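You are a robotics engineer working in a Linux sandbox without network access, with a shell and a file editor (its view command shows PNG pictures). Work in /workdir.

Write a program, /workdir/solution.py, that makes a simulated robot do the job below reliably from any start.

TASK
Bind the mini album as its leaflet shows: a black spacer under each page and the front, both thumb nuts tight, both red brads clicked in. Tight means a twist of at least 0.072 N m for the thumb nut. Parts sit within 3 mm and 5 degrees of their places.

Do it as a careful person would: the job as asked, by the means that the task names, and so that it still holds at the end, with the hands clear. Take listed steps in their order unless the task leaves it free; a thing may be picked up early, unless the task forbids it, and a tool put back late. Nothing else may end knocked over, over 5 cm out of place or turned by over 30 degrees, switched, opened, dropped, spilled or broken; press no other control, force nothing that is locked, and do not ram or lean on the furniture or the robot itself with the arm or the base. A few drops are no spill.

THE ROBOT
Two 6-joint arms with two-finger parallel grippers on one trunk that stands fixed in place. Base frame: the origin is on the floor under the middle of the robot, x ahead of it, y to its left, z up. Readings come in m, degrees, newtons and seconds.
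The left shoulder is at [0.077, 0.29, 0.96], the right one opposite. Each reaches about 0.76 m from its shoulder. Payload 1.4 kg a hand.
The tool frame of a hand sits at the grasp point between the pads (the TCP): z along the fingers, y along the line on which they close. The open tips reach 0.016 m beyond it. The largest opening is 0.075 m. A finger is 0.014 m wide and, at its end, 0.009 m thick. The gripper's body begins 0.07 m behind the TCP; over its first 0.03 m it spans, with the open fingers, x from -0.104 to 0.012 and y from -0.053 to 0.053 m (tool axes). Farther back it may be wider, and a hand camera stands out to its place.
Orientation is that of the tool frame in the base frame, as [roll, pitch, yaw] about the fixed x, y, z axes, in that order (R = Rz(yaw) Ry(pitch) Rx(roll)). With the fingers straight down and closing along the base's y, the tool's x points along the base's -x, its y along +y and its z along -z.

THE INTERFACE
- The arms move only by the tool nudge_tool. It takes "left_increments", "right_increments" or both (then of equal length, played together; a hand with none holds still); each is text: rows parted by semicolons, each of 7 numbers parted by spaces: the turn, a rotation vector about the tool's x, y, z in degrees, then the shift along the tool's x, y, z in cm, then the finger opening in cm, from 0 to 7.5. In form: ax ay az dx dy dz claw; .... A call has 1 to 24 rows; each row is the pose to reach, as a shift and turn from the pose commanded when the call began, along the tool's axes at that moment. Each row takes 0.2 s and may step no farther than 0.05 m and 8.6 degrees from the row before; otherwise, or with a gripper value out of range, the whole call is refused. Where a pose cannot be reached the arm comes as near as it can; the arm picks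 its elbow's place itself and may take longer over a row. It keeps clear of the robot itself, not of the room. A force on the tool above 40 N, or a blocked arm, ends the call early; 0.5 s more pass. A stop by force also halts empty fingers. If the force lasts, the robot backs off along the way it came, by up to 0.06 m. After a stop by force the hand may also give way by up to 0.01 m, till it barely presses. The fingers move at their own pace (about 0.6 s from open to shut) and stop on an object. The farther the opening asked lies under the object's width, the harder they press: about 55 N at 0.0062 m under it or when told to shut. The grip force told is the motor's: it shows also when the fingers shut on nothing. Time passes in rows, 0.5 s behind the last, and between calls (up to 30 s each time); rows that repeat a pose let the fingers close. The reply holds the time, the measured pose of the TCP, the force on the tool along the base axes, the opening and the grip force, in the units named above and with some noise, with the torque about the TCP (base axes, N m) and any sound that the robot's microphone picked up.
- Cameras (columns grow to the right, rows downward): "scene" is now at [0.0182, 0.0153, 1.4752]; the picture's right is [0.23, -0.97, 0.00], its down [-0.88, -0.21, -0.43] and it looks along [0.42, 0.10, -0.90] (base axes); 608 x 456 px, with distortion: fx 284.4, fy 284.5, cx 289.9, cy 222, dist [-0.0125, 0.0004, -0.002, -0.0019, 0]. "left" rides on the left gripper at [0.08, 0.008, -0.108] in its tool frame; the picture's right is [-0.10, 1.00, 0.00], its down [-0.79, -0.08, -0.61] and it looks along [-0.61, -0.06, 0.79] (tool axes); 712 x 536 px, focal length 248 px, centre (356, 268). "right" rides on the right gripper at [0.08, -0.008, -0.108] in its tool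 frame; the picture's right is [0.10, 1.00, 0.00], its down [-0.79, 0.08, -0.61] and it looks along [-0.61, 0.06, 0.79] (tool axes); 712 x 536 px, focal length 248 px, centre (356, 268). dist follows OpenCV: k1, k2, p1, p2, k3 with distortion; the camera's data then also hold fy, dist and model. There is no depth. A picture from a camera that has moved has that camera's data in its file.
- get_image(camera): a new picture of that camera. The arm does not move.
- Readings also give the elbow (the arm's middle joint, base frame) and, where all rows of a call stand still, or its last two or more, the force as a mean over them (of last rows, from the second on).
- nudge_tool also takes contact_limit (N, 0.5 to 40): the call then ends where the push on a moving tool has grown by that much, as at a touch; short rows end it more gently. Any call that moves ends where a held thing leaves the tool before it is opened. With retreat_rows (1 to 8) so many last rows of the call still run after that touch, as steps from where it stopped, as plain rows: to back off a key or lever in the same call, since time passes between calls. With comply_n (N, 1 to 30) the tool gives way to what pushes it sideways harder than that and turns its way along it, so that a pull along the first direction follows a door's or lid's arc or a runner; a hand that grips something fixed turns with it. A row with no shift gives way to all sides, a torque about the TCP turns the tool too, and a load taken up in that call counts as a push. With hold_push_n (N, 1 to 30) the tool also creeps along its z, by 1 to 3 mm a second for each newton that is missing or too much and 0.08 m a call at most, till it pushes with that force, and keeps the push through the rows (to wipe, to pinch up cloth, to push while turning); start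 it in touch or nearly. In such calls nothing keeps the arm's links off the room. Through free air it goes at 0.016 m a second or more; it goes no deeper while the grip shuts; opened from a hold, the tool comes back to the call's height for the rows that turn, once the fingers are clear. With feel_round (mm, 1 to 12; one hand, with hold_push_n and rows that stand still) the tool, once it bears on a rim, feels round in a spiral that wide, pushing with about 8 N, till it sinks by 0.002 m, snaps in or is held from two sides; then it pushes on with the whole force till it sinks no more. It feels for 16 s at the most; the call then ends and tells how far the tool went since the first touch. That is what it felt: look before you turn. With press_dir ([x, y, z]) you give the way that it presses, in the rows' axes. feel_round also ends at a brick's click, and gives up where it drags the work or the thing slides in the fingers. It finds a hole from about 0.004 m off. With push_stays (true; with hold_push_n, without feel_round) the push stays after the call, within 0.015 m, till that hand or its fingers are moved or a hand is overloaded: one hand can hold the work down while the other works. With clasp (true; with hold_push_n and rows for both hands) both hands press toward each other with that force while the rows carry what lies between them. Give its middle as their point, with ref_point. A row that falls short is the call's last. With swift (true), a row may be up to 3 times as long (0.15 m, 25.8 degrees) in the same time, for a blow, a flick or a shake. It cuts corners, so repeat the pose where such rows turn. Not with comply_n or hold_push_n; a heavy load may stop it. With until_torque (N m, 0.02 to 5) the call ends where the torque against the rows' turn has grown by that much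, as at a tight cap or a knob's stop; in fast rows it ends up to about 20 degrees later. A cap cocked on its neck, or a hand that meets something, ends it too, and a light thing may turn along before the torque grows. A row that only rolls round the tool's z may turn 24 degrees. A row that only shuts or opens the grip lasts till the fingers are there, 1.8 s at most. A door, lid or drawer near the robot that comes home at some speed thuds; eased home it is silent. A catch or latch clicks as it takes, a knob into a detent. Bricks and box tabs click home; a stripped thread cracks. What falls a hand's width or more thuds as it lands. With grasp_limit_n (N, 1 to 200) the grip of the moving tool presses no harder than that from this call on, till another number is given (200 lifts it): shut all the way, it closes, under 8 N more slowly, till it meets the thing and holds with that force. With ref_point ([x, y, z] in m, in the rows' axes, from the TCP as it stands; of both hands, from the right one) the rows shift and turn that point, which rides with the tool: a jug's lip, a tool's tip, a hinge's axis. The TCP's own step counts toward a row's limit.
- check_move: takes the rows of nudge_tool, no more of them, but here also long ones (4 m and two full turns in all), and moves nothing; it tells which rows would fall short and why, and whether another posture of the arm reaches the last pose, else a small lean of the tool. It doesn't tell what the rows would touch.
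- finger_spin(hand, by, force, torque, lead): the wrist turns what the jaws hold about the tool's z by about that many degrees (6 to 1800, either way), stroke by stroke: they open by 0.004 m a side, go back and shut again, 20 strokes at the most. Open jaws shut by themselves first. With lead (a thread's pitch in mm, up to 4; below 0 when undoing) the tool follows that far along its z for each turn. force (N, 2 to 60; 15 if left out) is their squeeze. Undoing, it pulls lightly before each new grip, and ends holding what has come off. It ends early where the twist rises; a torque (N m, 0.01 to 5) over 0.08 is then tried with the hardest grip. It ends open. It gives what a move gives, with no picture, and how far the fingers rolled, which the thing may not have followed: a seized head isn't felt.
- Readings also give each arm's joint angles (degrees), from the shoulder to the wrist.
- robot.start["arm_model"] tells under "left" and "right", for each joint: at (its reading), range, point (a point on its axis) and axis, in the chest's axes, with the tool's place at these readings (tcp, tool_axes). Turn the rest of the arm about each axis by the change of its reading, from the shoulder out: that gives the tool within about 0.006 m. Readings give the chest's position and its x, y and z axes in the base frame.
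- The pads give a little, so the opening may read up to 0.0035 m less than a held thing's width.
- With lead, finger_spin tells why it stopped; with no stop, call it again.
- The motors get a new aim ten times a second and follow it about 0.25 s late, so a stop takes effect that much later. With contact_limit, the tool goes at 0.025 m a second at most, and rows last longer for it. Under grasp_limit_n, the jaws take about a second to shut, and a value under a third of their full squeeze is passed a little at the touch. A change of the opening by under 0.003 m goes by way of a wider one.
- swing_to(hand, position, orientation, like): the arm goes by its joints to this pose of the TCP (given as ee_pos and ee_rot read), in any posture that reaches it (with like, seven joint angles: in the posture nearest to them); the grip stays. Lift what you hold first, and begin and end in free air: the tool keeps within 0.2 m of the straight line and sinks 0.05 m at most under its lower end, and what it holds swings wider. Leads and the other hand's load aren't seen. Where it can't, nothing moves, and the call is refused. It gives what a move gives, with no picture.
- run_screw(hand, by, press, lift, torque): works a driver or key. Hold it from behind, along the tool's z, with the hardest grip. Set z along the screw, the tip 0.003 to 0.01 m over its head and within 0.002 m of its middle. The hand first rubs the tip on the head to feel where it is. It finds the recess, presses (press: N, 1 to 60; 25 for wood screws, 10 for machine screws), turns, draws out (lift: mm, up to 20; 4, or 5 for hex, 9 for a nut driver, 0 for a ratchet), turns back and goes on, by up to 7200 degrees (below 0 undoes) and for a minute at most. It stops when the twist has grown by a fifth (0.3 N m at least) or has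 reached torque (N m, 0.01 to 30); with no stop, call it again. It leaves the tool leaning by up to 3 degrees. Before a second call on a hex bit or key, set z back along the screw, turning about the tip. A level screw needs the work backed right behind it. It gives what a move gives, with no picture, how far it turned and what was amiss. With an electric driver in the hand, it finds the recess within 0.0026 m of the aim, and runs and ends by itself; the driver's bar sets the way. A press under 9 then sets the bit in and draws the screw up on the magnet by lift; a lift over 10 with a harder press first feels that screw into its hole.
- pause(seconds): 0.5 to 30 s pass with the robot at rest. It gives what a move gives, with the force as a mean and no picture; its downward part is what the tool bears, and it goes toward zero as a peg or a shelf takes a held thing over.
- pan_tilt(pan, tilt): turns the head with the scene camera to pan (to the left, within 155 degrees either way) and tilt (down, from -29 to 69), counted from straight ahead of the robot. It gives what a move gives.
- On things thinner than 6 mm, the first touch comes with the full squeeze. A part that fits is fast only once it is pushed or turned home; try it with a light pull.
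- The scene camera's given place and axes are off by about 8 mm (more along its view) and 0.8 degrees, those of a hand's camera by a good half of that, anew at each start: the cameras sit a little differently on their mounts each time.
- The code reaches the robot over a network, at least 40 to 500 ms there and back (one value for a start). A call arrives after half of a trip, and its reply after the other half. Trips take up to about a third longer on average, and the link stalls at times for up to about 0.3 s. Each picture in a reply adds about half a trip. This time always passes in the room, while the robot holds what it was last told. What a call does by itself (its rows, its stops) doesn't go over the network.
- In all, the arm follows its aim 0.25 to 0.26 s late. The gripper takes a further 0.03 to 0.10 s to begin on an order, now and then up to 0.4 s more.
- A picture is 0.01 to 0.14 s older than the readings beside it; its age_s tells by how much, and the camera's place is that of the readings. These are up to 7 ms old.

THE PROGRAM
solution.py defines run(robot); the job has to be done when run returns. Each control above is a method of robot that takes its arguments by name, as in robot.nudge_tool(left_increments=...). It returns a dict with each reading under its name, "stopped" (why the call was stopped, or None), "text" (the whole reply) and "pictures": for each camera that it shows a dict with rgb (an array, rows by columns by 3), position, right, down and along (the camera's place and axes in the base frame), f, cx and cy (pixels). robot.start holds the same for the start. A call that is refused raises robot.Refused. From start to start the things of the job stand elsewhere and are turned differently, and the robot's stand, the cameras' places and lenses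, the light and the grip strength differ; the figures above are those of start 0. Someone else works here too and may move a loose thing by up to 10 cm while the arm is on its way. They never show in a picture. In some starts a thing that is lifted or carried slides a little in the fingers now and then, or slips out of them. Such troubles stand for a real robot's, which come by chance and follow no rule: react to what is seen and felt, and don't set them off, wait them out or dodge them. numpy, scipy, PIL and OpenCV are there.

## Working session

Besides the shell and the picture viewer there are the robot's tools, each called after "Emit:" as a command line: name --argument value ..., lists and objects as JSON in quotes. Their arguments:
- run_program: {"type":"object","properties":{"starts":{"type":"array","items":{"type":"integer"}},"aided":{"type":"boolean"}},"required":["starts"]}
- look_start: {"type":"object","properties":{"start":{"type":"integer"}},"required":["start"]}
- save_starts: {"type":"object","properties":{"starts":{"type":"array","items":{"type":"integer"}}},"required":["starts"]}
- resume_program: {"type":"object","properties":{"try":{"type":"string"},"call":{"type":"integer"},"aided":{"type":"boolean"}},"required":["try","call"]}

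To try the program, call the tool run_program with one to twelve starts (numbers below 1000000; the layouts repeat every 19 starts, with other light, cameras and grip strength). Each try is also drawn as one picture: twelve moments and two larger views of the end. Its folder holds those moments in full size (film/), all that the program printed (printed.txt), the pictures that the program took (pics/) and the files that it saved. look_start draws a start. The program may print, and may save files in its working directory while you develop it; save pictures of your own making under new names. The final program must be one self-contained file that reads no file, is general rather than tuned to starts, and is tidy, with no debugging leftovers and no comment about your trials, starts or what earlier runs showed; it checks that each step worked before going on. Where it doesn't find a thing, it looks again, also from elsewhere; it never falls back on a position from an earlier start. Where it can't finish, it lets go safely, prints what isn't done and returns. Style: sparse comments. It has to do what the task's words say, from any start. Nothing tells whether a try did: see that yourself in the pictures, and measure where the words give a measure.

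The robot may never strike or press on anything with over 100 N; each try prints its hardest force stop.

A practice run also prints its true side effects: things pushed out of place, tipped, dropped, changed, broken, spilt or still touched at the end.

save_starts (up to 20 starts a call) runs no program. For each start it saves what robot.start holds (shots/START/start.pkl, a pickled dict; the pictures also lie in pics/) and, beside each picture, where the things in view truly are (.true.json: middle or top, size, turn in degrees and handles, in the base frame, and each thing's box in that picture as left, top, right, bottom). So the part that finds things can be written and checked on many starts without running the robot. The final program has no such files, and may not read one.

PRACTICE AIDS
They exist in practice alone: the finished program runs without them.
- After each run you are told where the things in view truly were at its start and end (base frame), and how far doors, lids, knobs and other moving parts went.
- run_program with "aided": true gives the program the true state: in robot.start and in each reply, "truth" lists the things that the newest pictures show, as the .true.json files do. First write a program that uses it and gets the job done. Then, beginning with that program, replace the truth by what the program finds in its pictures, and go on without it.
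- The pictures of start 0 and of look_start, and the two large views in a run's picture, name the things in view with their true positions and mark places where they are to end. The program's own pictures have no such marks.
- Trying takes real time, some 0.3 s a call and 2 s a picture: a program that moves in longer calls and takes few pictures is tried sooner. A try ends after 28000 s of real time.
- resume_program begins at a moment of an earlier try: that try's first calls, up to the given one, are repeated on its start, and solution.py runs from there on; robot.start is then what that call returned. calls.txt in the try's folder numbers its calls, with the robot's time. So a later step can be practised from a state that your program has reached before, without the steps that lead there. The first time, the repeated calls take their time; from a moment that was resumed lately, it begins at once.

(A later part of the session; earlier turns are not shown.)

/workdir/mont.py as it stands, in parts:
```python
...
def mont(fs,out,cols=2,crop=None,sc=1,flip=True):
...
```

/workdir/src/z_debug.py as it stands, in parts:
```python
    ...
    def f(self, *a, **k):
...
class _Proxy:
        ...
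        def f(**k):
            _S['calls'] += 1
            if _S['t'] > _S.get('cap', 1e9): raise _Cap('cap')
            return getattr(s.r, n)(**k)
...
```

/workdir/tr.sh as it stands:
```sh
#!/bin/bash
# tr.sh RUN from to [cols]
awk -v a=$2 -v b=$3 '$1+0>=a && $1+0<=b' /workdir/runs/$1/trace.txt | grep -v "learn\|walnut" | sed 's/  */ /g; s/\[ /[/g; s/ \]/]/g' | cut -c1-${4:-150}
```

```bash
cd /workdir; ./tr.sh 013_start0 0 170 190 | head -120
```

```text
 3 go -> [250. -370. 1000.] x1 off [-2.6 -0.89 0.4] [-0.5 0. -0.07] F [1.1, 0.5, -0.1] w 75.0
 5 go -> [250. 370. 1000.] x1 off [-2.35 0.79 -1.] [0.4 0.3 -0.25] F [-0.9, -0.8, -1.0] w 75.0
 5 o001 brass 0.93 14 [1.82 -0.32 0.22 -0. 0. 0.12] (5 fits)
 5 find_album -> [365.2 -26.4 775.4] yaw -45.3 lean 0.0
 nut [667. -136.7 761.3] yaw 0.0 lean 0.0
 nut [564.3 -46.1 761.2] yaw 0.0 lean 0.0
 11 go -> [365. -26. 895.] x1 off [9.28 -6.45 -1.2] [-1.59 -1.23 0.86] F [-6.3, 6.2, -3.7] w 75.0
 14 go -> [365. -26. 895.] x2 off [-1.63 2.04 2.] [0.08 0.21 -0.12] F [2.1, -2.9, 0.1] w 75.0
 18 go -> [381. 16. 865.] x2 off [-1.4 0.23 -2.2] [0.2 0.45 0.07] F [0.4, 0.4, 0.9] w 75.0
 22 go -> [406. -70. 870.] x1 off [-1. -1.35 0.8] [0.01 0.13 -0.48] F [0.5, 0.8, 0.9] w 75.0
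 25 go -> [322. -39. 865.] x1 off [-0.73 1.13 0.9] [0.07 -0.27 -0.19] F [3.0, -3.7, 0.6] w 75.0
 29 go -> [338. 3. 860.] x1 off [0.26 -0.72 -2.2] [0.22 0.21 0.28] F [1.1, -1.8, 0.0] w 75.0
 29 o007 black 1.0 78 [-4.15 -0.19 2.52 0.05 -0.08 -0.06] 
 29 calibrate -> left J [-0.19 0.04 0.82 2.81 -0.49 -0.67] sag [-0.27 -1.1 -1.08] base [5.7 3.35 15.] tool [-0.06 -0.29 -0.7 0.21 -0.1 0.09]
 36 go -> [333. 17. 885.] x1 off [0.6 0.07 1.42] [0.02 0.02 0.19] F [0.0, 1.6, -1.4] w 75.0
 39 go -> [250. 370. 1000.] x1 off [-1.23 2.18 -2.43] [0.12 0.01 -0.5] F [-2.3, -2.5, -2.6] w 75.0
 42 go -> [365. -26. 895.] x1 off [2.04 3.13 1.9] [0.64 0.03 -0.43] F [-7.6, -6.1, -1.1] w 75.0
 43 go -> [365. -26. 895.] x1 off [-0.47 -1.76 0.8] [-0.14 0.01 0.47] F [3.8, 2.8, 0.4] w 75.0
 47 go -> [324. -10. 865.] x1 off [1.17 -0.09 0.5] [-0. -0.22 -0.08] F [3.4, 4.0, -0.3] w 75.0
 50 go -> [410. 14. 870.] x1 off [0.53 1.08 -0.8] [-0.07 0.07 -0.15] F [4.4, 4.7, 0.4] w 75.0
 54 go -> [377. -70. 865.] x1 off [-1.21 -0.01 1.2] [0.03 -0.14 0.28] F [5.0, 4.1, 0.4] w 75.0
 58 go -> [335. -53. 860.] x1 off [0.45 -0.58 -2.2] [-0.04 0.5 -0.23] F [-0.8, -0.3, -0.9] w 75.0
 58 o013 black 1.0 84 [-1.01 2.31 -5.94 -0.01 -0.03 0.05] 
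 58 calibrate -> right J [-0.35 -0.31 -0.38 -0.79 0.49 0.93] sag [-0.59 -0.53 -0.77] base [-19.61 0.76 13.31] tool [-0.6 -0.06 -0.38 -0.3 -0.05 0.09]
 58 screw_on ==== nut call 29
 58 plan -> nut cost 27 right grip [-8. -2. 19.] tilt 44
 65 go -> [659. -139. 843.] x1 off [-0.89 0.49 1.98] [-0.02 -0.06 0.71] F [-5.2, -1.3, 0.2] w 35.8
 66 go -> [659. -139. 825.] x1 off [0.09 -1.21 -0.32] [-0.03 0.03 -0.61] F [-11.4, -3.3, 1.1] w 35.8
 66 o014 brass 0.95 44 [0.09 0.63 -1.52 0.02 -0.04 -0.] 
 66 sight_knob -> True [666.5 -142.3 760.2] yaw 0.0 lean 0.0 sd [2.64 0.79 1.58]
 68 go -> [659. -144. 797.] x1 off [-0.24 -0.26 -0.02] [-0.01 -0.06 -0.09] F [0.5, 0.3, 0.5] w 35.8
 68 o015 brass 0.83 41 [5.83 2.62 -3.21 -0.02 0.03 -0.] 
 68 sight_knob -> True [668.9 -141. 758.4] yaw 0.0 lean 0.0 sd [1.75 0.6 0.8]
 69 go -> [661. -143. 784.] x1 off [1.67 1.11 0.95] [-0.06 -0.18 0.06] F [-3.8, -0.2, 0.8] w 35.8
 69 o016 brass 0.63 43 [1.96 1.21 -1.34 -0. 0.01 0.] 
 69 sight_knob -> True [669.7 -140.3 757.6] yaw 0.0 lean 0.0 sd [1.51 0.54 0.57]
 74 go -> [662. -142. 776.] x4 off [-0.44 0.39 -0.06] [0.01 0.36 0.1] F [0.7, 0.7, -2.1] w 35.8
 74 o017 brass 0.59 41 [6.86 1.32 0.68 -0.01 0.02 -0.] 
 74 sight_knob -> True [669.8 -140.9 759.2] yaw 0.0 lean 0.0 sd [1.39 0.5 0.43]
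 81 go -> [662. -143. 778.] x6 off [-0.83 0.82 -0.32] [-0.07 0.13 0.13] F [-3.5, -0.7, -1.5] w 35.9
 82 grip -> w 16.2 f 55.1
 83 go -> [662. -142. 792.] x1 off [-0.95 0.04 -2.11] [-0.05 0.4 0.09] F [0.3, -0.3, -1.0] w 16.2
 85 go -> [662. -142. 843.] x1 off [-0.21 -0.25 0.36] [-0.07 -0.02 -0.09] F [-10.4, -3.5, 0.9] w 16.2
 88 go -> [352. -34. 843.] x1 off [0.05 0.13 0.91] [0.35 0.04 -0.37] F [2.2, 1.9, -0.5] w 16.2
 89 go -> [352. -34. 812.] x1 off [-0.52 -0.87 -1.59] [-0.31 -0.28 0.03] F [0.2, 0.3, 1.3] w 16.2
 89 o018 brass 0.93 27 [0.02 -0.05 0.95 0.02 -0.06 -0.] 
 89 check -> [41.15 -30.49 -16.47 -0.26 -0.62 45.65]
 91 go -> [352. -34. 803.] x1 off [0.19 1.06 0.28] [0.21 0.39 0.22] F [-1.0, 0.0, 0.1] w 16.2
 91 o019 brass 0.74 27 [0.04 -0.04 0.96 0.01 0.03 -0.] 
 91 check -> [40.22 -27.99 -23.77 0.01 0.39 45.49]
 93 play -> False off [0.93 -0.63 -0.61] [-0.09 0.02 -0.19] F [-0.3, -0.5, 2.6] M [-0.06, 0.06, 0.01] w 16.2 f 1.0 
 95 grip -> w 27.4 f 0.2
 97 go -> [353. -34. 825.] x2 off [0.51 0.28 1.11] [-0.11 0.01 -0.08] F [0.9, -0.6, -0.2] w 27.4
 97 screw_on ==== nut call 59
 97 plan -> nut cost 8 right grip [-0. -0. 19.] tilt 0
 98 go -> [354. -34. 843.] x1 off [-0.01 0.87 0.39] [0.27 -0.1 0.21] F [-0.1, 0.4, -0.4] w 36.0
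 101 go -> [360. -33. 843.] x1 off [-1.32 -0.33 -1.55] [-0.24 0.03 -0.23] F [-2.8, -1.4, 0.1] w 36.0
 101 o020 brass 0.83 35 [0.17 -0.01 -2.53 0.01 0. -0.] 
 101 sight_knob -> True [361.1 -32. 779.] yaw 0.0 lean 0.0 sd [0.36 0.36 0.49]
 103 go -> [361. -32. 816.] x1 off [-0.55 0.18 -0.05] [-0.3 0.27 -0.01] F [-1.0, -0.3, 0.1] w 36.0
 103 o021 brass 0.56 41 [2.23 2.55 3.82 0. 0. -0.] 
 103 sight_knob -> True [363.1 -29.7 780.8] yaw 0.0 lean 0.0 sd [0.35 0.36 0.59]
 104 go -> [363. -30. 807.] x1 off [-0.02 -0.28 0.17] [0.32 0.38 0.33] F [-1.0, -1.3, 0.0] w 36.0
 104 o022 brass 0.49 41 [0.81 1.01 0.52 0. 0. -0.] 
 104 sight_knob -> False [363.1 -29.7 780.8] yaw 0.0 lean 0.0 sd [0.35 0.36 0.59]
 104 find nut
 107 go -> [363. -30. 885.] x1 off [1.22 0.52 0.17] [0.22 -0.05 0.06] F [-1.3, -1.1, -0.3] w 36.0
 110 go -> [250. -370. 1000.] x1 off [-5.27 1.82 0.82] [-0.38 0.2 0.31] F [-1.7, 0.9, -2.5] w 36.0
 110 o023 brass 1.0 14 [2.04 1.77 0.44 -0. -0. -0.06] (5 fits)
 110 find -> [793.3 203.4 761.5] yaw 0.0 lean 0.0
 110 screw_on ==== nut call 69
 110 plan -> None
 110 plan -> None
 110 screw_on TROUBLE the nut lies out of reach
 110 recover nut
 110 recover -> None
 110 find nut
 110 o024 brass 1.0 14 [2.04 1.8 0.44 -0. -0. -0.06] (5 fits)
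 110 find -> [564.2 -45.9 761.2] yaw 0.0 lean 0.0
 110 screw_on ==== nut call 70
 110 plan -> None
 110 plan -> None
 110 screw_on TROUBLE the nut lies out of reach
 110 recover nut
 110 recover -> None
 110 find nut
 116 go -> [485. -36. 911.] x1 off [4.45 -1.91 0.99] [0.35 0.08 -0.88] F [-8.1, -4.4, -1.1] w 75.0
 117 go -> [485. -36. 911.] x1 off [0.83 -0.95 0.11] [0.03 -0.24 0.27] F [-3.5, -1.4, -1.5] w 75.0
 120 o025 brass 1.0 28 [0.36 0.97 0.12 0. -0.01 0.5] (5 fits)
 120 go -> [191. 99. 911.] x1 off [-1.32 -0.06 1.29] [-0.06 -0.03 0.42] F [-0.4, -1.8, -0.5] w 75.0
 124 o026 brass 0.49 43 [4.67 1.2 0.77 -0.01 0. 0.09] (5 fits)
 124 go -> [412. -226. 911.] x1 off [-2.03 -1.9 2.97] [-0.21 -0.66 -0.8] F [-5.4, -0.3, -1.6] w 75.0
 126 go -> [412. -226. 911.] x2 off [-0.41 1.72 1.73] [0.31 -0.23 0.27] F [0.3, -0.8, 0.2] w 75.0
 126 o027 brass 1.0 17 [3.61 4.27 1.04 -0.01 0. -0.02] (5 fits)
 126 find -> [560. -57.6 762.1] yaw 0.0 lean 0.0
 126 screw_on ==== nut call 79
 126 plan -> None
 126 plan -> None
 126 screw_on TROUBLE the nut lies out of reach
 126 recover nut
 126 recover -> None
 126 find nut
 129 go -> [485. -36. 911.] x1 off [-0.35 -1.22 -3.42] [-0.29 0.26 -0.03] F [-8.4, -5.7, -1.4] w 75.0
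 132 o028 brass 0.96 28 [0.82 0.66 0.04 -0. -0.01 0.42] (5 fits)
 132 go -> [191. 99. 911.] x1 off [0.08 -0.31 2.72] [0.44 -0.1 0.37] F [1.0, -1.7, 0.1] w 75.0
 136 o029 brass 0.54 28 [-1.01 -1.81 -0.23 0. -0. -0.48] (5 fits)
 136 go -> [412. -226. 911.] x1 off [-2.72 -2.09 3.06] [-0.33 -0.49 -0.85] F [2.1, 0.5, -1.2] w 75.0
 139 go -> [412. -226. 911.] x2 off [0.9 0.33 3.22] [0.22 -0.25 0.27] F [0.5, -0.7, -0.4] w 75.0
 141 o030 brass 1.0 17 [3.75 3.31 0.96 -0.01 0. -0.05] (5 fits)
 141 go -> [250. -370. 1000.] x1 off [-1.68 1.21 1.17] [-0.76 -0.31 -0.09] F [-0.7, 1.0, -1.0] w 75.0
 145 go -> [282. 17. 911.] x1 off [1.79 1.2 -1.32] [0.55 0.12 0.98] F [-1.7, 1.6, 0.0] w 75.0
 147 o031 brass 0.94 16 [6.16 -3.89 1.92 0. 0. 0.03] (5 fits)
 147 go -> [272. 168. 911.] x1 off [4.63 -3.33 3.47] [-1.18 -0.58 -0.81] F [2.6, -3.7, 0.6] w 75.0
 148 go -> [272. 168. 911.] x1 off [-1.44 0.14 -0.99] [0.05 0.19 0.48] F [1.7, -0.3, 0.3] w 75.0
 151 o032 brass 0.71 14 [2.06 -1.89 0.85 -0. 0. -0.04] (5 fits)
 151 go -> [432. 222. 911.] x1 off [1.78 -1.39 -1.53] [-0.03 0.11 -0.7] F [0.8, -0.5, 0.6] w 75.0
 151 o033 brass 1.0 18 [2.4 -4.21 0.79 0.01 0.01 0.44] (5 fits)
 151 find -> [537.8 292.6 760.5] yaw 0.0 lean 0.0
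 151 screw_on ==== nut call 95
 151 plan -> nut cost 14 left grip [-0. 0. 19.] tilt 0
```

```bash
cd /workdir && ./tr.sh 013_start1 0 170 190 | head -50
```

```text
 3 go -> [250. -370. 1000.] x1 off [-2.6 -2.79 -1.4] [-0.5 0.4 0.13] F [-0.4, 1.4, -0.3] w 75.1
 5 go -> [250. 370. 1000.] x1 off [-2.05 1.19 -0.5] [0.2 -0. 0.25] F [0.0, -1.8, -1.1] w 75.0
 5 o001 black 0.94 136 [1.69 0.25 -0.01 0.02 0. -2.91] (12 fits)
 5 o001 blue 0.88 98 [1.31 1.64 -0.42 -0.01 -0.03 -0.43] (4 fits)
 5 o001 red 0.87 79 [-1.55 0.2 -0.07 0. -0.01 -1.07] (4 fits)
 5 o001 cream 0.96 80 [-0.39 -0.31 -0.18 -0. 0.02 -1.15] (4 fits)
 5 o001 green 0.84 47 [1.17 -1.72 0.07 -0. -0. -2.89] (4 fits)
 5 o001 pine 0.98 52 [1.25 -0.81 -0.11 0.01 -0.01 2.46] (4 fits)
 5 o001 brass 1.0 14 [0.33 0.26 0.05 0. 0. 0.03] (5 fits)
 5 find_album -> [375.8 -31.8 760.7] yaw -45.6 lean 0.0
 spacer [543.9 -9. 763.5] yaw 44.3 lean 0.0
 blue [276.7 104.1 761.] yaw -144.4 lean 0.0
 spacer [511.8 25.4 763.4] yaw 45.3 lean 0.0
 red [584.7 -224.9 761.3] yaw 52.9 lean 0.0
 spacer [479.3 57.3 763.6] yaw 44.6 lean 0.0
 cream [513.8 -170.3 761.2] yaw 52.8 lean 0.0
 spacer [446.2 90.8 763.7] yaw 44.3 lean 0.0
 green [224.1 176.6 761.4] yaw -144.5 lean 0.0
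 spacer [413.1 123.7 763.7] yaw 44.3 lean 0.0
 front [323.3 252.4 762.4] yaw -38.9 lean 0.0
 nut [595.4 -46.6 746.6] yaw 0.0 lean 0.0
 nut [586.2 -103.5 746.4] yaw 0.0 lean 0.0
 brad [630.1 -79.4 756.3] yaw 0.0 lean 0.0
 brad [666.9 -113.2 756.3] yaw 0.0 lean 0.0
 20 go -> [376. -32. 881.] x1 off [-0.51 -0.84 3.61] [-0.07 0.21 0.45] F [-7.8, 6.8, -1.7] w 75.0
 24 go -> [391. 10. 851.] x1 off [1.89 -1.39 -1.29] [-0.28 -0.49 -0.76] F [1.3, -1.4, 0.9] w 75.0
 28 go -> [417. -75. 856.] x1 off [-0.17 -0.98 0.01] [0.29 0.28 0.05] F [2.9, -2.6, 0.5] w 75.0
 32 go -> [333. -45. 851.] x1 off [-0.42 1.15 0.51] [-0.1 -0.16 -0.3] F [2.1, -2.0, -0.8] w 75.0
 35 go -> [348. -3. 846.] x1 off [1.32 -0.69 -1.29] [-0.14 0. 0.47] F [0.0, -1.6, 0.7] w 75.0
 35 o007 black 1.0 79 [0.94 1.58 -0.47 0.04 -0.03 -0.13] 
 35 calibrate -> left J [0.56 -5.07 5.2 -5.43 0.67 -1.38] sag [1.05 -5.49 -1.02] base [-4.89 -18.2 -8.96] tool [0.05 0.78 0.5 -0. -0.68 0.05]
 43 go -> [344. -21. 871.] x1 off [1.18 0.24 1.37] [-0.06 -0.19 0.21] F [-0.4, -1.4, -0.8] w 75.0
 43 go TROUBLE a pose is out of reach
 43 calibrate TROUBLE a pose is out of reach
 43 Traceback (most recent call last):
 File "solution.py", line 1572, in run
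 job.work()
 ~~~~~~~~^^
 File "solution.py", line 1407, in work
 self.calibrate(arm)
 ~~~~~~~~~~~~~~^^^^^
 File "solution.py", line 1497, in f
 try: r = f0(self, *a, **k)
 ~~^^^^^^^^^^^^^^^
 File "solution.py", line 962, in calibrate
 self.use(arm)
 ~~~~~~~~^^^^^
 File "solution.py", line 850, in use
 self.park(other)
 ~~~~~~~~~^^^^^^^
```

```bash
cd /workdir && cat mont.py; grep "walnut\|learn" runs/013_start1/trace.txt | head -20; python3 - <<'EOF'
import cv2,numpy as np
def m(d,ns,out,sc=.55,cols=3):
    ims=[cv2.resize(cv2.imread(f'runs/{d}/o{n:03d}.jpg'),None,fx=sc,fy=sc,interpolation=cv2.INTER_AREA) for n in ns]
    while len(ims)%cols: ims.append(ims[0]*0)
    cv2.imwrite(out,np.vstack([np.hstack(ims[i:i+cols]) for i in range(0,len(ims),cols)]))
m('013_start1',[2,3,4,5,6],'v/a.png') if 0 else None
import os
print(sorted(f for f in os.listdir('runs/013_start1') if f.endswith('jpg')))
EOF
```

```text
import cv2,numpy as np,sys
def mont(fs,out,cols=2,crop=None,sc=1,flip=True):
    ims=[]
    for f in fs:
        a=cv2.imread(f) if isinstance(f,str) else f
        if flip and not (isinstance(f,str) and 'scene' in f): a=a[::-1,::-1]
        if crop: a=a[crop[1]:crop[3],crop[0]:crop[2]]
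        a=cv2.resize(np.ascontiguousarray(a),None,fx=sc,fy=sc,interpolation=cv2.INTER_CUBIC if sc>=1 else cv2.INTER_AREA)
        if isinstance(f,str): cv2.putText(a,f.split('/')[-1][:-4],(4,14),0,.5,(0,255,255),1)
        ims.append(a)
    H=max(a.shape[0] for a in ims);W=max(a.shape[1] for a in ims)
    ims=[np.pad(a,((0,H-a.shape[0]),(0,W-a.shape[1]),(0,0))) for a in ims]
    while len(ims)%cols: ims.append(ims[0]*0)
    cv2.imwrite(out,np.vstack([np.hstack(ims[i:i+cols]) for i in range(0,len(ims),cols)]))
    5    o001 walnut 0.99 123 [-12.54 -11.96  40.59   0.01  -0.     2.36] (6 fits)
   35     o002 walnut 0.95 558 [-0.02  0.    0.12  0.25  0.02 -0.02] (7 fits)
   35     o003 walnut 0.98 680 [-0.01  0.   -0.01  0.01 -0.   -0.  ] 
   35     o004 walnut 0.99 463 [-0.01  0.01  0.05  0.03  0.06 -0.01] 
   35     o005 walnut 0.98 667 [-0.    0.01  0.02  0.05 -0.   -0.  ] 
   35     o006 walnut 0.96 483 [-0.35  0.04  0.84  0.44  0.47 -0.11] 
   35   learn [-36.24  15.22  -8.31  -0.84   7.29   1.99] -> [ 0.01  0.01  0.11 -0.14  0.18  0.  ]
   35   learn [22.15  0.79 12.45 -0.03 -2.61  0.02] -> [ 0.01 -0.02  0.11  0.09 -0.    0.01]
   35   learn [ 8.15 -0.96  7.15 -0.2  -1.77  0.  ] -> [-0.06 -0.    0.09 -0.07 -0.21 -0.02]
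   35   learn [ 1.13  0.29  0.52 -0.74 -0.68 -0.18] -> [-0.    0.01  0.01 -0.11 -0.03 -0.03]
   35   learn [ 6.17 -0.31  4.58 -0.01 -0.67  0.03] -> [-0.05 -0.01  0.48 -0.02  0.22  0.03]
['o001.jpg', 'o006.jpg', 'o007.jpg']
```

```bash
cd /workdir && cat > ov.py <<'EOF'
# ov.py RUN n,n,n [x0 y0 x1 y1] [scale] [cols]
import sys,cv2,numpy as np
from mont import mont
a=sys.argv
d=a[1];ns=[int(x) for x in a[2].split(',')]
crop=tuple(int(x) for x in a[3:7]) if len(a)>6 else None
sc=float(a[7]) if len(a)>7 else .5;cols=int(a[8]) if len(a)>8 else 3
mont([f'runs/{d}/o{n:03d}.jpg' for n in ns],'v/a.png',cols,crop,sc,False)
print(cv2.imread('v/a.png').shape,cv2.imread(f'runs/{d}/o{ns[0]:03d}.jpg').shape)
EOF
python3 ov.py 013_start0 18,19,20,21,22,17 260 200 760 650 1 3; awk '$1>=89 && $1<=104' runs/013_start0/trace.txt | grep "walnut\|learn"
```

```text
(900, 1500, 3) (842, 1024, 3)
   89     o018 walnut 0.88 647 [-0.78  1.11 -0.44  0.02  0.18 -0.46] 
   89   learn [-0.78  1.11 -0.44  0.02  0.18 -0.46] -> [-0.02  0.1  -0.04  0.04 -0.06 -0.16]
   91     o019 walnut 0.9 597 [-1.15  0.43 -0.38  0.    0.08  0.08] 
   91   learn [-1.15  0.43 -0.38  0.    0.08  0.08] -> [-0.12  0.09 -0.1  -0.    0.01  0.03]
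  101     o020 walnut 0.95 529 [-0.44 -0.8   0.22 -0.57  0.33  0.34] 
  101   learn [-0.44 -0.8   0.22 -0.57  0.33  0.34] -> [ 0.08 -0.03  0.07 -0.23  0.21  0.13]
  103     o021 walnut 0.98 533 [-0.36  0.73 -0.06 -0.18  0.17  0.14] 
  103   learn [-0.36  0.73 -0.06 -0.18  0.17  0.14] -> [ 0.02  0.05 -0.04 -0.1   0.1   0.06]
  104     o022 walnut 0.97 559 [-0.24  0.04 -0.07  0.03  0.16  0.02] 
  104   learn [-0.24  0.04 -0.07  0.03  0.16  0.02] -> [ 0.01  0.01 -0.02  0.01  0.08  0.02]
```

View /workdir/v/a.png

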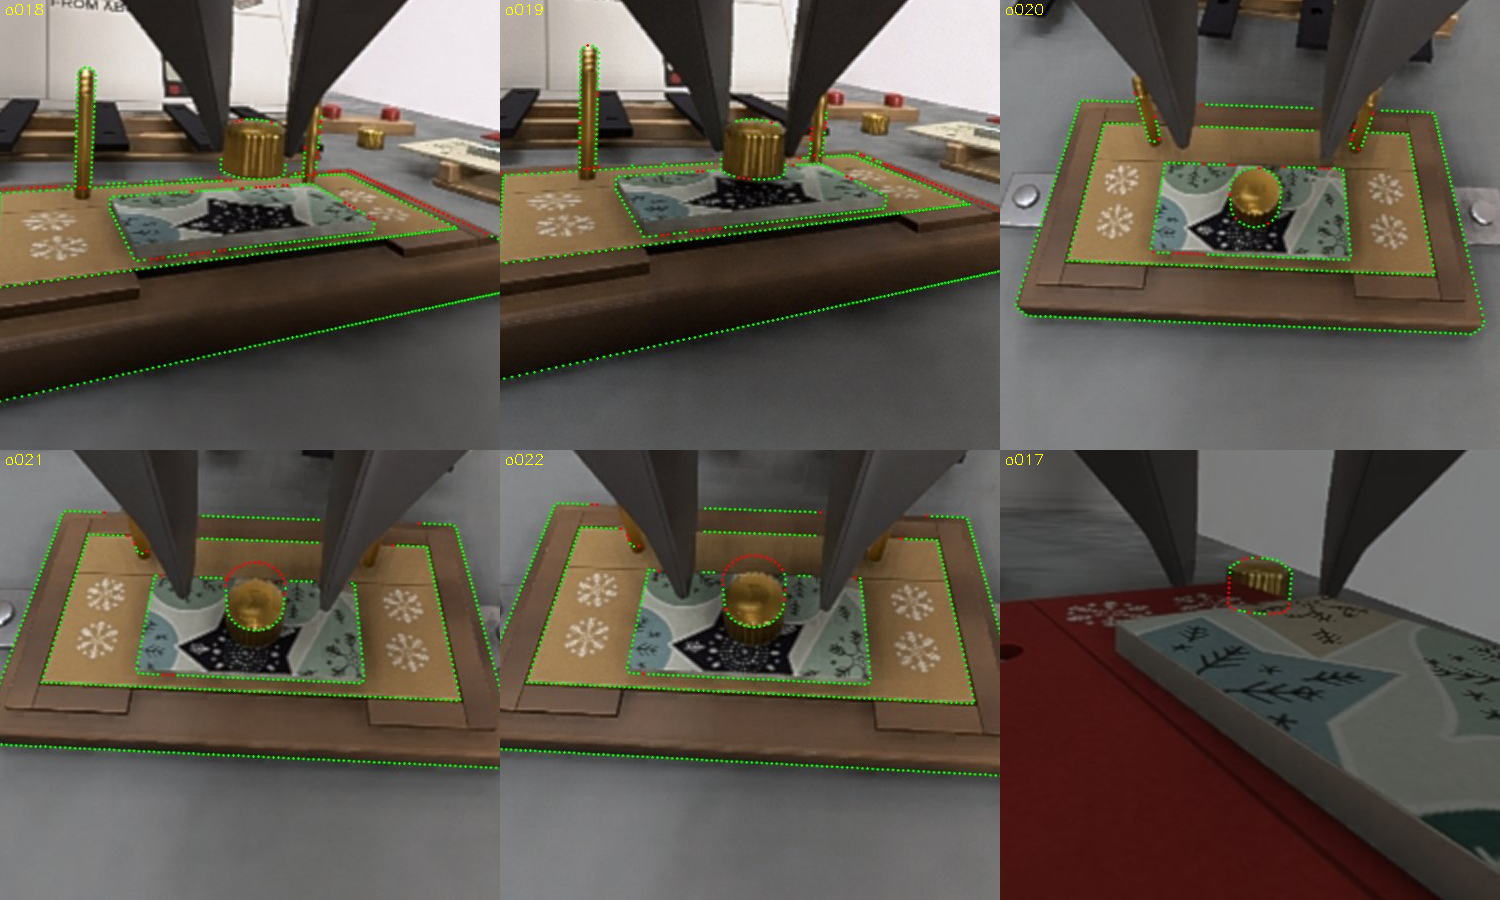

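```bash
cd /workdir && ./tr.sh 013_start3 58 330 210 | grep -v "^ *[0-9]* o[0-9]" | head -150
```

```text
 59 go -> [352. -43. 852.] x1 off [0.32 0.59 -1.51] [0.08 0.07 0.05] F [-2.1, -2.2, 0.4] w 74.9
 59 calibrate -> right J [0. -0.81 -0.11 -2.4 1.78 3.09] sag [-0.31 -0.53 -0.91] base [-8.9 10.64 3.4] tool [0.28 0.13 -0.43 -0.14 -0.3 0.26]
 59 screw_on ==== nut call 26
 59 plan -> nut cost 25 right grip [-7. -2. 19.] tilt 40
 67 go -> [649. -118. 835.] x1 off [-2.6 0.34 0.48] [-0.1 0.44 0.35] F [-4.9, -1.3, -0.1] w 35.8
 69 go -> [649. -118. 817.] x1 off [0.45 -0.32 -1.31] [0.03 -0.06 -0.11] F [-4.1, -1.0, 1.0] w 35.8
 69 sight_knob -> True [658.8 -115.8 750.8] yaw 0.0 lean 0.0 sd [2.5 1.04 1.78]
 71 go -> [652. -118. 788.] x1 off [-0.65 -0.48 -0.66] [0.02 0.16 -0.04] F [-12.9, -1.6, 2.1] w 35.8
 71 sight_knob -> True [658.7 -115.5 751.] yaw 0.0 lean 0.0 sd [1.73 0.75 0.97]
 73 go -> [652. -118. 777.] x1 off [-0.03 0.11 1.44] [-0.05 0.13 -0.09] F [-2.5, -0.7, 0.6] w 35.8
 73 sight_knob -> True [658.8 -115.2 751.2] yaw 0.0 lean 0.0 sd [1.51 0.66 0.73]
 78 go -> [652. -117. 770.] x4 off [-0.69 0.13 -0.17] [-0.12 0.1 -0.04] F [-1.6, -0.7, 0.2] w 35.8
 78 sight_knob -> True [659. -115.1 751.2] yaw 0.0 lean 0.0 sd [1.39 0.61 0.58]
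 80 grip -> w 16.4 f 49.6
 82 go -> [651. -117. 781.] x1 off [-0.53 -0.34 -1.57] [-0.18 0.46 -0.04] F [1.2, 0.6, -0.9] w 16.4
 84 go -> [650. -118. 835.] x1 off [-0.34 -0.8 -1.5] [-0.07 0.19 -0.06] F [-9.5, -1.7, -1.5] w 16.4
 87 go -> [368. -25. 835.] x1 off [1.12 0.53 0.68] [0.48 -0.44 -0.23] F [1.4, 1.9, -0.4] w 16.4
 88 go -> [368. -25. 801.] x1 off [-2.65 -0.77 -2.81] [-0.46 0.34 0.15] F [-1.8, -2.8, 0.9] w 16.4
 88 check -> [39.18 -31.27 -16.55 -0.98 0.1 45.83]
 91 go -> [368. -25. 792.] x1 off [-0.45 -0.87 0.21] [-0.35 0.2 0.12] F [-0.8, 0.1, 0.4] w 16.4
 91 check -> [40.42 -29.95 -23.99 -0.49 0.18 45.58]
 93 play -> False off [-0.21 -0.32 -0.55] [0.11 0.37 -0.22] F [-2.8, -4.3, 2.4] M [0.08, -0.03, 0.1] w 16.4 f 1.0 
 96 grip -> w 26.4 f 0.0
 98 go -> [370. -23. 814.] x2 off [0.59 0.35 2.15] [0.13 -0.21 -0.05] F [0.0, 0.2, -1.7] w 26.4
 98 screw_on ==== nut call 50
 98 plan -> nut cost 9 right grip [-0. -0. 19.] tilt 0
 99 go -> [371. -23. 835.] x1 off [-0.04 0.13 -0.84] [0.14 -0.08 -0.02] F [0.6, -1.0, -1.0] w 35.2
 102 go -> [376. -22. 835.] x1 off [-0.04 -0.36 -1.26] [-0.27 0.22 -0.05] F [-7.9, -6.2, -0.3] w 35.2
 102 sight_knob -> True [379.5 -19.5 771.3] yaw 0.0 lean 0.0 sd [0.34 0.36 0.49]
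 104 go -> [380. -19. 808.] x1 off [-0.71 0.08 -1.06] [0.13 -0.03 -0.1] F [4.7, 4.4, -0.7] w 35.2
 104 sight_knob -> True [379.8 -18.9 771.5] yaw 0.0 lean 0.0 sd [0.33 0.36 0.6]
 106 go -> [380. -19. 798.] x1 off [0.07 -0.26 1.22] [0. 0.12 0.36] F [-2.9, -3.0, 0.2] w 35.2
 106 sight_knob -> True [378.1 -20.9 770.1] yaw 0.0 lean 0.0 sd [0.34 0.38 0.68]
 112 go -> [378. -21. 789.] x3 off [-0.72 -0.9 -0.74] [-0.09 0.16 -0.17] F [-0.8, -1.8, 1.4] w 35.6
 112 sight_knob -> True [377.6 -21.3 769.5] yaw 0.0 lean 0.0 sd [0.37 0.42 0.73]
 114 grip -> w 16.8 f 41.2
 116 go -> [378. -22. 800.] x1 off [0.59 2.11 -2.84] [0.6 0.03 0.09] F [4.5, 3.8, -0.3] w 16.8
 118 go -> [378. -20. 835.] x1 off [-0.69 -0.2 -1.23] [-0.11 0.43 0.09] F [0.6, -0.7, -1.1] w 16.8
 122 go -> [369. 26. 836.] x1 off [-0.96 0.04 0.75] [0.12 0.4 -0.21] F [1.3, 0.6, -0.3] w 16.8
 122 check -> [-0.66 -1.47 18.1 0.7 0.75 153.39]
 124 go -> [369. 26. 830.] x1 off [0.06 -1.81 -0.81] [0.07 -0.05 0.17] F [-3.5, -3.0, 1.5] w 16.8
 124 check -> [-0.14 -1.14 11.51 0.28 0.02 153.94]
 124 feel sway [1.2 2.2]
 131 play -> False off [-0.56 1.03 2.05] [0.05 -0.42 -0.08] F [2.3, 3.3, 1.1] M [0.0, 0.04, 0.0] w 16.8 f 0.3 
 131 check -> [0.56 0.71 6.26 -0.74 -0.33 153.6]
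 133 grip -> w 17.2 f 18.9
 139 play -> False off [-2.12 2.29 0.1] [0.15 0.06 -0.33] F [1.8, 2.3, 0.2] M [-0.03, -0.04, 0.05] w 17.2 f 3.0 0.1
 141 grip -> w 36.2 f 0.0
 141 nut_height -> None hand [-5.32 2.19 9.44] head -103
 145 play -> False off [3.25 1.32 -1.83] [-0.07 0.39 -0.62] F [2.3, 3.9, -0.5] M [0.0, 0.02, -0.1] w 36.2 f 0.0 
 145 nut_height -> None hand [2.41 0.01 1.99] head 102
 148 go -> [369. 26. 819.] x2 off [-0.61 0.38 -1.1] [-0.22 0.06 0.05] F [1.1, 0.1, -1.0] w 36.2
 151 grip -> w 3.4 f 18.5
 159 play -> False off [-1.92 0.04 -1.13] [-0.29 0.82 -0.21] F [7.0, 4.5, -0.8] M [-0.01, 0.08, 0.09] w 3.4 f 3.0 0.1
 160 grip -> w 35.5 f 0.0
 160 nut_height -> None hand [0.08 1.03 7.4] head -104
 164 play -> False off [-0.35 -1.39 -2.8] [-0.15 0.84 -0.52] F [1.2, 2.6, -0.6] M [0.0, 0.08, -0.06] w 35.5 f 0.0 
 164 nut_height -> None hand [-2.12 -2.22 0.13] head 103
 176 go -> [369. 26. 819.] x8 off [-2.76 -1.81 -5.05] [-0.53 0.4 -0.08] F [-0.4, -0.6, 1.1] w 35.5
 180 grip -> w 4.0 f 18.4
 187 play -> False off [-1.23 -0.99 3.07] [0.15 0.89 -0.03] F [-0.3, 1.4, -3.3] M [0.11, -0.03, 0.06] w 4.5 f 3.0 0.1
 188 grip -> w 36.2 f 0.1
 188 nut_height -> None hand [0.4 -1.22 0.15] head -103
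 192 play -> False off [3.78 -1.48 4.55] [-0.12 0.47 -0.65] F [2.4, 2.9, -0.7] M [-0.02, 0.04, -0.05] w 36.2 f 0.0 
 192 nut_height -> None hand [3.95 -1.9 7.52] head 102
 196 go -> [369. 26. 819.] x2 off [0.36 0.01 -0.94] [0.05 0.1 -0.04] F [-0.2, -0.6, 0.9] w 36.2
 199 grip -> w 3.8 f 18.3
 205 play -> False off [-1.44 1.25 4.91] [0.4 0.33 -0.14] F [7.4, 5.6, -2.4] M [-0.05, 0.03, 0.1] w 4.1 f 3.0 0.1
 206 grip -> w 36.0 f 0.1
 206 nut_height -> None hand [-1.14 1.76 6.95] head -104
 211 play -> False off [1.91 3.12 1.78] [-0.01 0.47 -0.25] F [0.6, 0.8, -0.4] M [-0.01, 0.01, -0.06] w 36.0 f 0.0 
 211 nut_height -> None hand [1.4 1.88 5.44] head 103
 214 go -> [369. 26. 819.] x2 off [-0.37 -0.85 -1.85] [-0.31 0.28 -0.62] F [-3.8, -4.4, 0.6] w 36.0
 218 grip -> w 3.9 f 18.3
 222 play -> False off [-0.44 0.28 3.38] [-0.24 0.31 -0.21] F [1.6, 1.9, -0.3] M [0.01, 0.0, 0.0] w 4.1 f 3.0 0.1
 224 grip -> w 36.3 f 0.0
 224 nut_height -> None hand [-0.06 0.77 5.41] head -103
 228 play -> False off [2.38 0.4 3.88] [-0.12 0.13 -0.21] F [3.0, 5.1, 0.3] M [-0.01, 0.03, -0.07] w 36.3 f 0.0 
 228 nut_height -> None hand [1.67 -0.09 6.45] head 103
 232 go -> [369. 26. 819.] x2 off [0.46 -0.36 1.35] [0.01 -0.08 -0.09] F [-1.9, -0.2, 1.3] w 36.3
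 234 grip -> w 3.6 f 17.7
 242 play -> False off [-2.54 -0.64 1.23] [0.27 0.42 0.1] F [-4.3, -3.0, -0.6] M [0.05, -0.04, 0.08] w 3.6 f 3.0 0.1
 243 grip -> w 35.6 f 0.1
 243 nut_height -> None hand [-2.74 0.2 7.52] head -103
 248 play -> False off [-0.36 -0.63 -4.94] [-0.92 0.41 0.14] F [2.6, 3.1, -0.1] M [-0.07, 0.0, -0.06] w 35.6 f 0.0 
 248 nut_height -> None hand [-0.53 -1.42 -2.31] head 103
 251 go -> [369. 26. 819.] x2 off [0.18 0.75 2.27] [0.3 -0. -0.11] F [1.1, 2.1, -0.3] w 35.6
 254 grip -> w 0.0 f 0.0
 261 play -> False off [-1.81 1.84 -0.94] [0.58 1.08 -0.26] F [3.0, 2.9, 0.3] M [-0.04, 0.0, 0.03] w 0.0 f 3.0 0.1
 263 grip -> w 36.0 f 0.1
 263 nut_height -> None hand [-2.29 2.08 10.18] head -103
 267 play -> False off [1.62 0.55 -5.22] [-0.32 1.14 -0.31] F [2.7, 2.8, -1.1] M [-0.01, 0.03, -0.07] w 36.0 f 0.0 
 267 nut_height -> None hand [1.79 0.13 -2.28] head 103
 272 go -> [369. 26. 819.] x3 off [-0.56 1.1 2.05] [0.08 -0.1 -0.01] F [-0.1, 0.5, -1.0] w 36.0
 275 grip -> w 0.5 f 0.0
 282 play -> False off [-2.26 1.5 -0.23] [0.77 0.9 -0.37] F [7.6, 5.7, -1.6] M [-0.07, -0.02, 0.09] w 0.5 f 3.0 0.1
 283 grip -> w 36.1 f 0.1
 283 nut_height -> None hand [-2.96 2.38 10.58] head -104
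 287 play -> False off [1.86 0.92 -2.96] [0.47 0.68 -0.36] F [2.2, 2.8, 0.8] M [-0.01, 0.04, -0.01] w 36.1 f 0.0 
 287 nut_height -> None hand [1.87 1.05 -0.29] head 103
 296 go -> [369. 26. 819.] x6 off [-1.02 -0.32 0.45] [0.2 0.14 0.05] F [0.9, 1.9, 0.3] w 36.1
 299 grip -> w 3.9 f 9.6
 306 play -> False off [-2.69 0.61 -1.51] [0.01 0.37 0.] F [3.9, 3.2, -1.5] M [0.07, 0.01, 0.08] w 3.5 f 3.0 0.1
 308 grip -> w 35.5 f 0.0
 308 nut_height -> None hand [-0.98 -0.52 3.89] head -103
 312 play -> False off [2.46 0.35 -4.66] [-0.71 -0.1 -0.37] F [-0.8, -0.2, 0.6] M [0.01, -0.01, -0.06] w 35.5 f 0.0 
 312 nut_height -> None hand [2.15 0.11 -1.48] head 103
 318 go -> [369. 26. 819.] x4 off [0.63 -0.39 -0.73] [-0.11 -0.08 0.01] F [0.1, 0.1, 0.1] w 35.5
 322 grip -> w 4.0 f 18.3
 328 play -> False off [-2.37 -0.12 -0.61] [0.5 1.06 0.18] F [-0.5, 0.2, 0.2] M [0.0, -0.06, 0.01] w 4.0 f 3.0 0.1
 330 grip -> w 35.5 f 0.1
 330 nut_height -> None hand [-2.64 0.76 9.8] head -103
```

```bash
cd /workdir && awk '$1>=112 && $1<=150' runs/013_start3/trace.txt | grep " o0" | cut -c1-110; python3 ov.py 013_start3 23,24,25,26,27,28 260 200 760 650 1 3
```

```text
  112     o023 walnut 0.98 527 [ 0.18  0.3  -0.07  0.02  0.18  0.03] 
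  112     o023 brass 0.79 43 [-0.51 -0.29 -1.36  0.01  0.   -0.  ] 
  122     o024 brass 0.82 22 [-0.13  0.01 -0.83 -0.   -0.03 -0.  ] 
  122     o024 walnut 0.96 656 [ 0.08  1.02  1.18  0.3  -0.27  0.11] 
  124     o025 brass 0.68 22 [-0.06 -0.   -0.63  0.   -0.02  0.  ] 
  124     o025 walnut 0.96 659 [ 1.78 -0.09  0.03  0.1  -0.17 -0.13] 
  131     o026 brass 0.77 22 [-0.06  0.01 -0.77 -0.   -0.01  0.  ] 
  131     o026 walnut 0.97 657 [-1.25  0.39  0.1  -0.18  0.18  0.02] 
  141     o027 walnut 0.79 318 [ 2.06 -0.2  -2.28 -0.72  1.29  0.06] 
  141     o027 brass 0.24 42 [-0.02  0.03 -1.77  0.   -0.01  0.  ] 
  145     o028 walnut 0.95 656 [ 0.84  1.05  0.94 -0.67 -0.22 -0.12] 
  145     o028 brass 0.04 45 [-0.04  0.04  0.51 -0.   -0.    0.  ] 
(900, 1500, 3) (842, 1024, 3)
```

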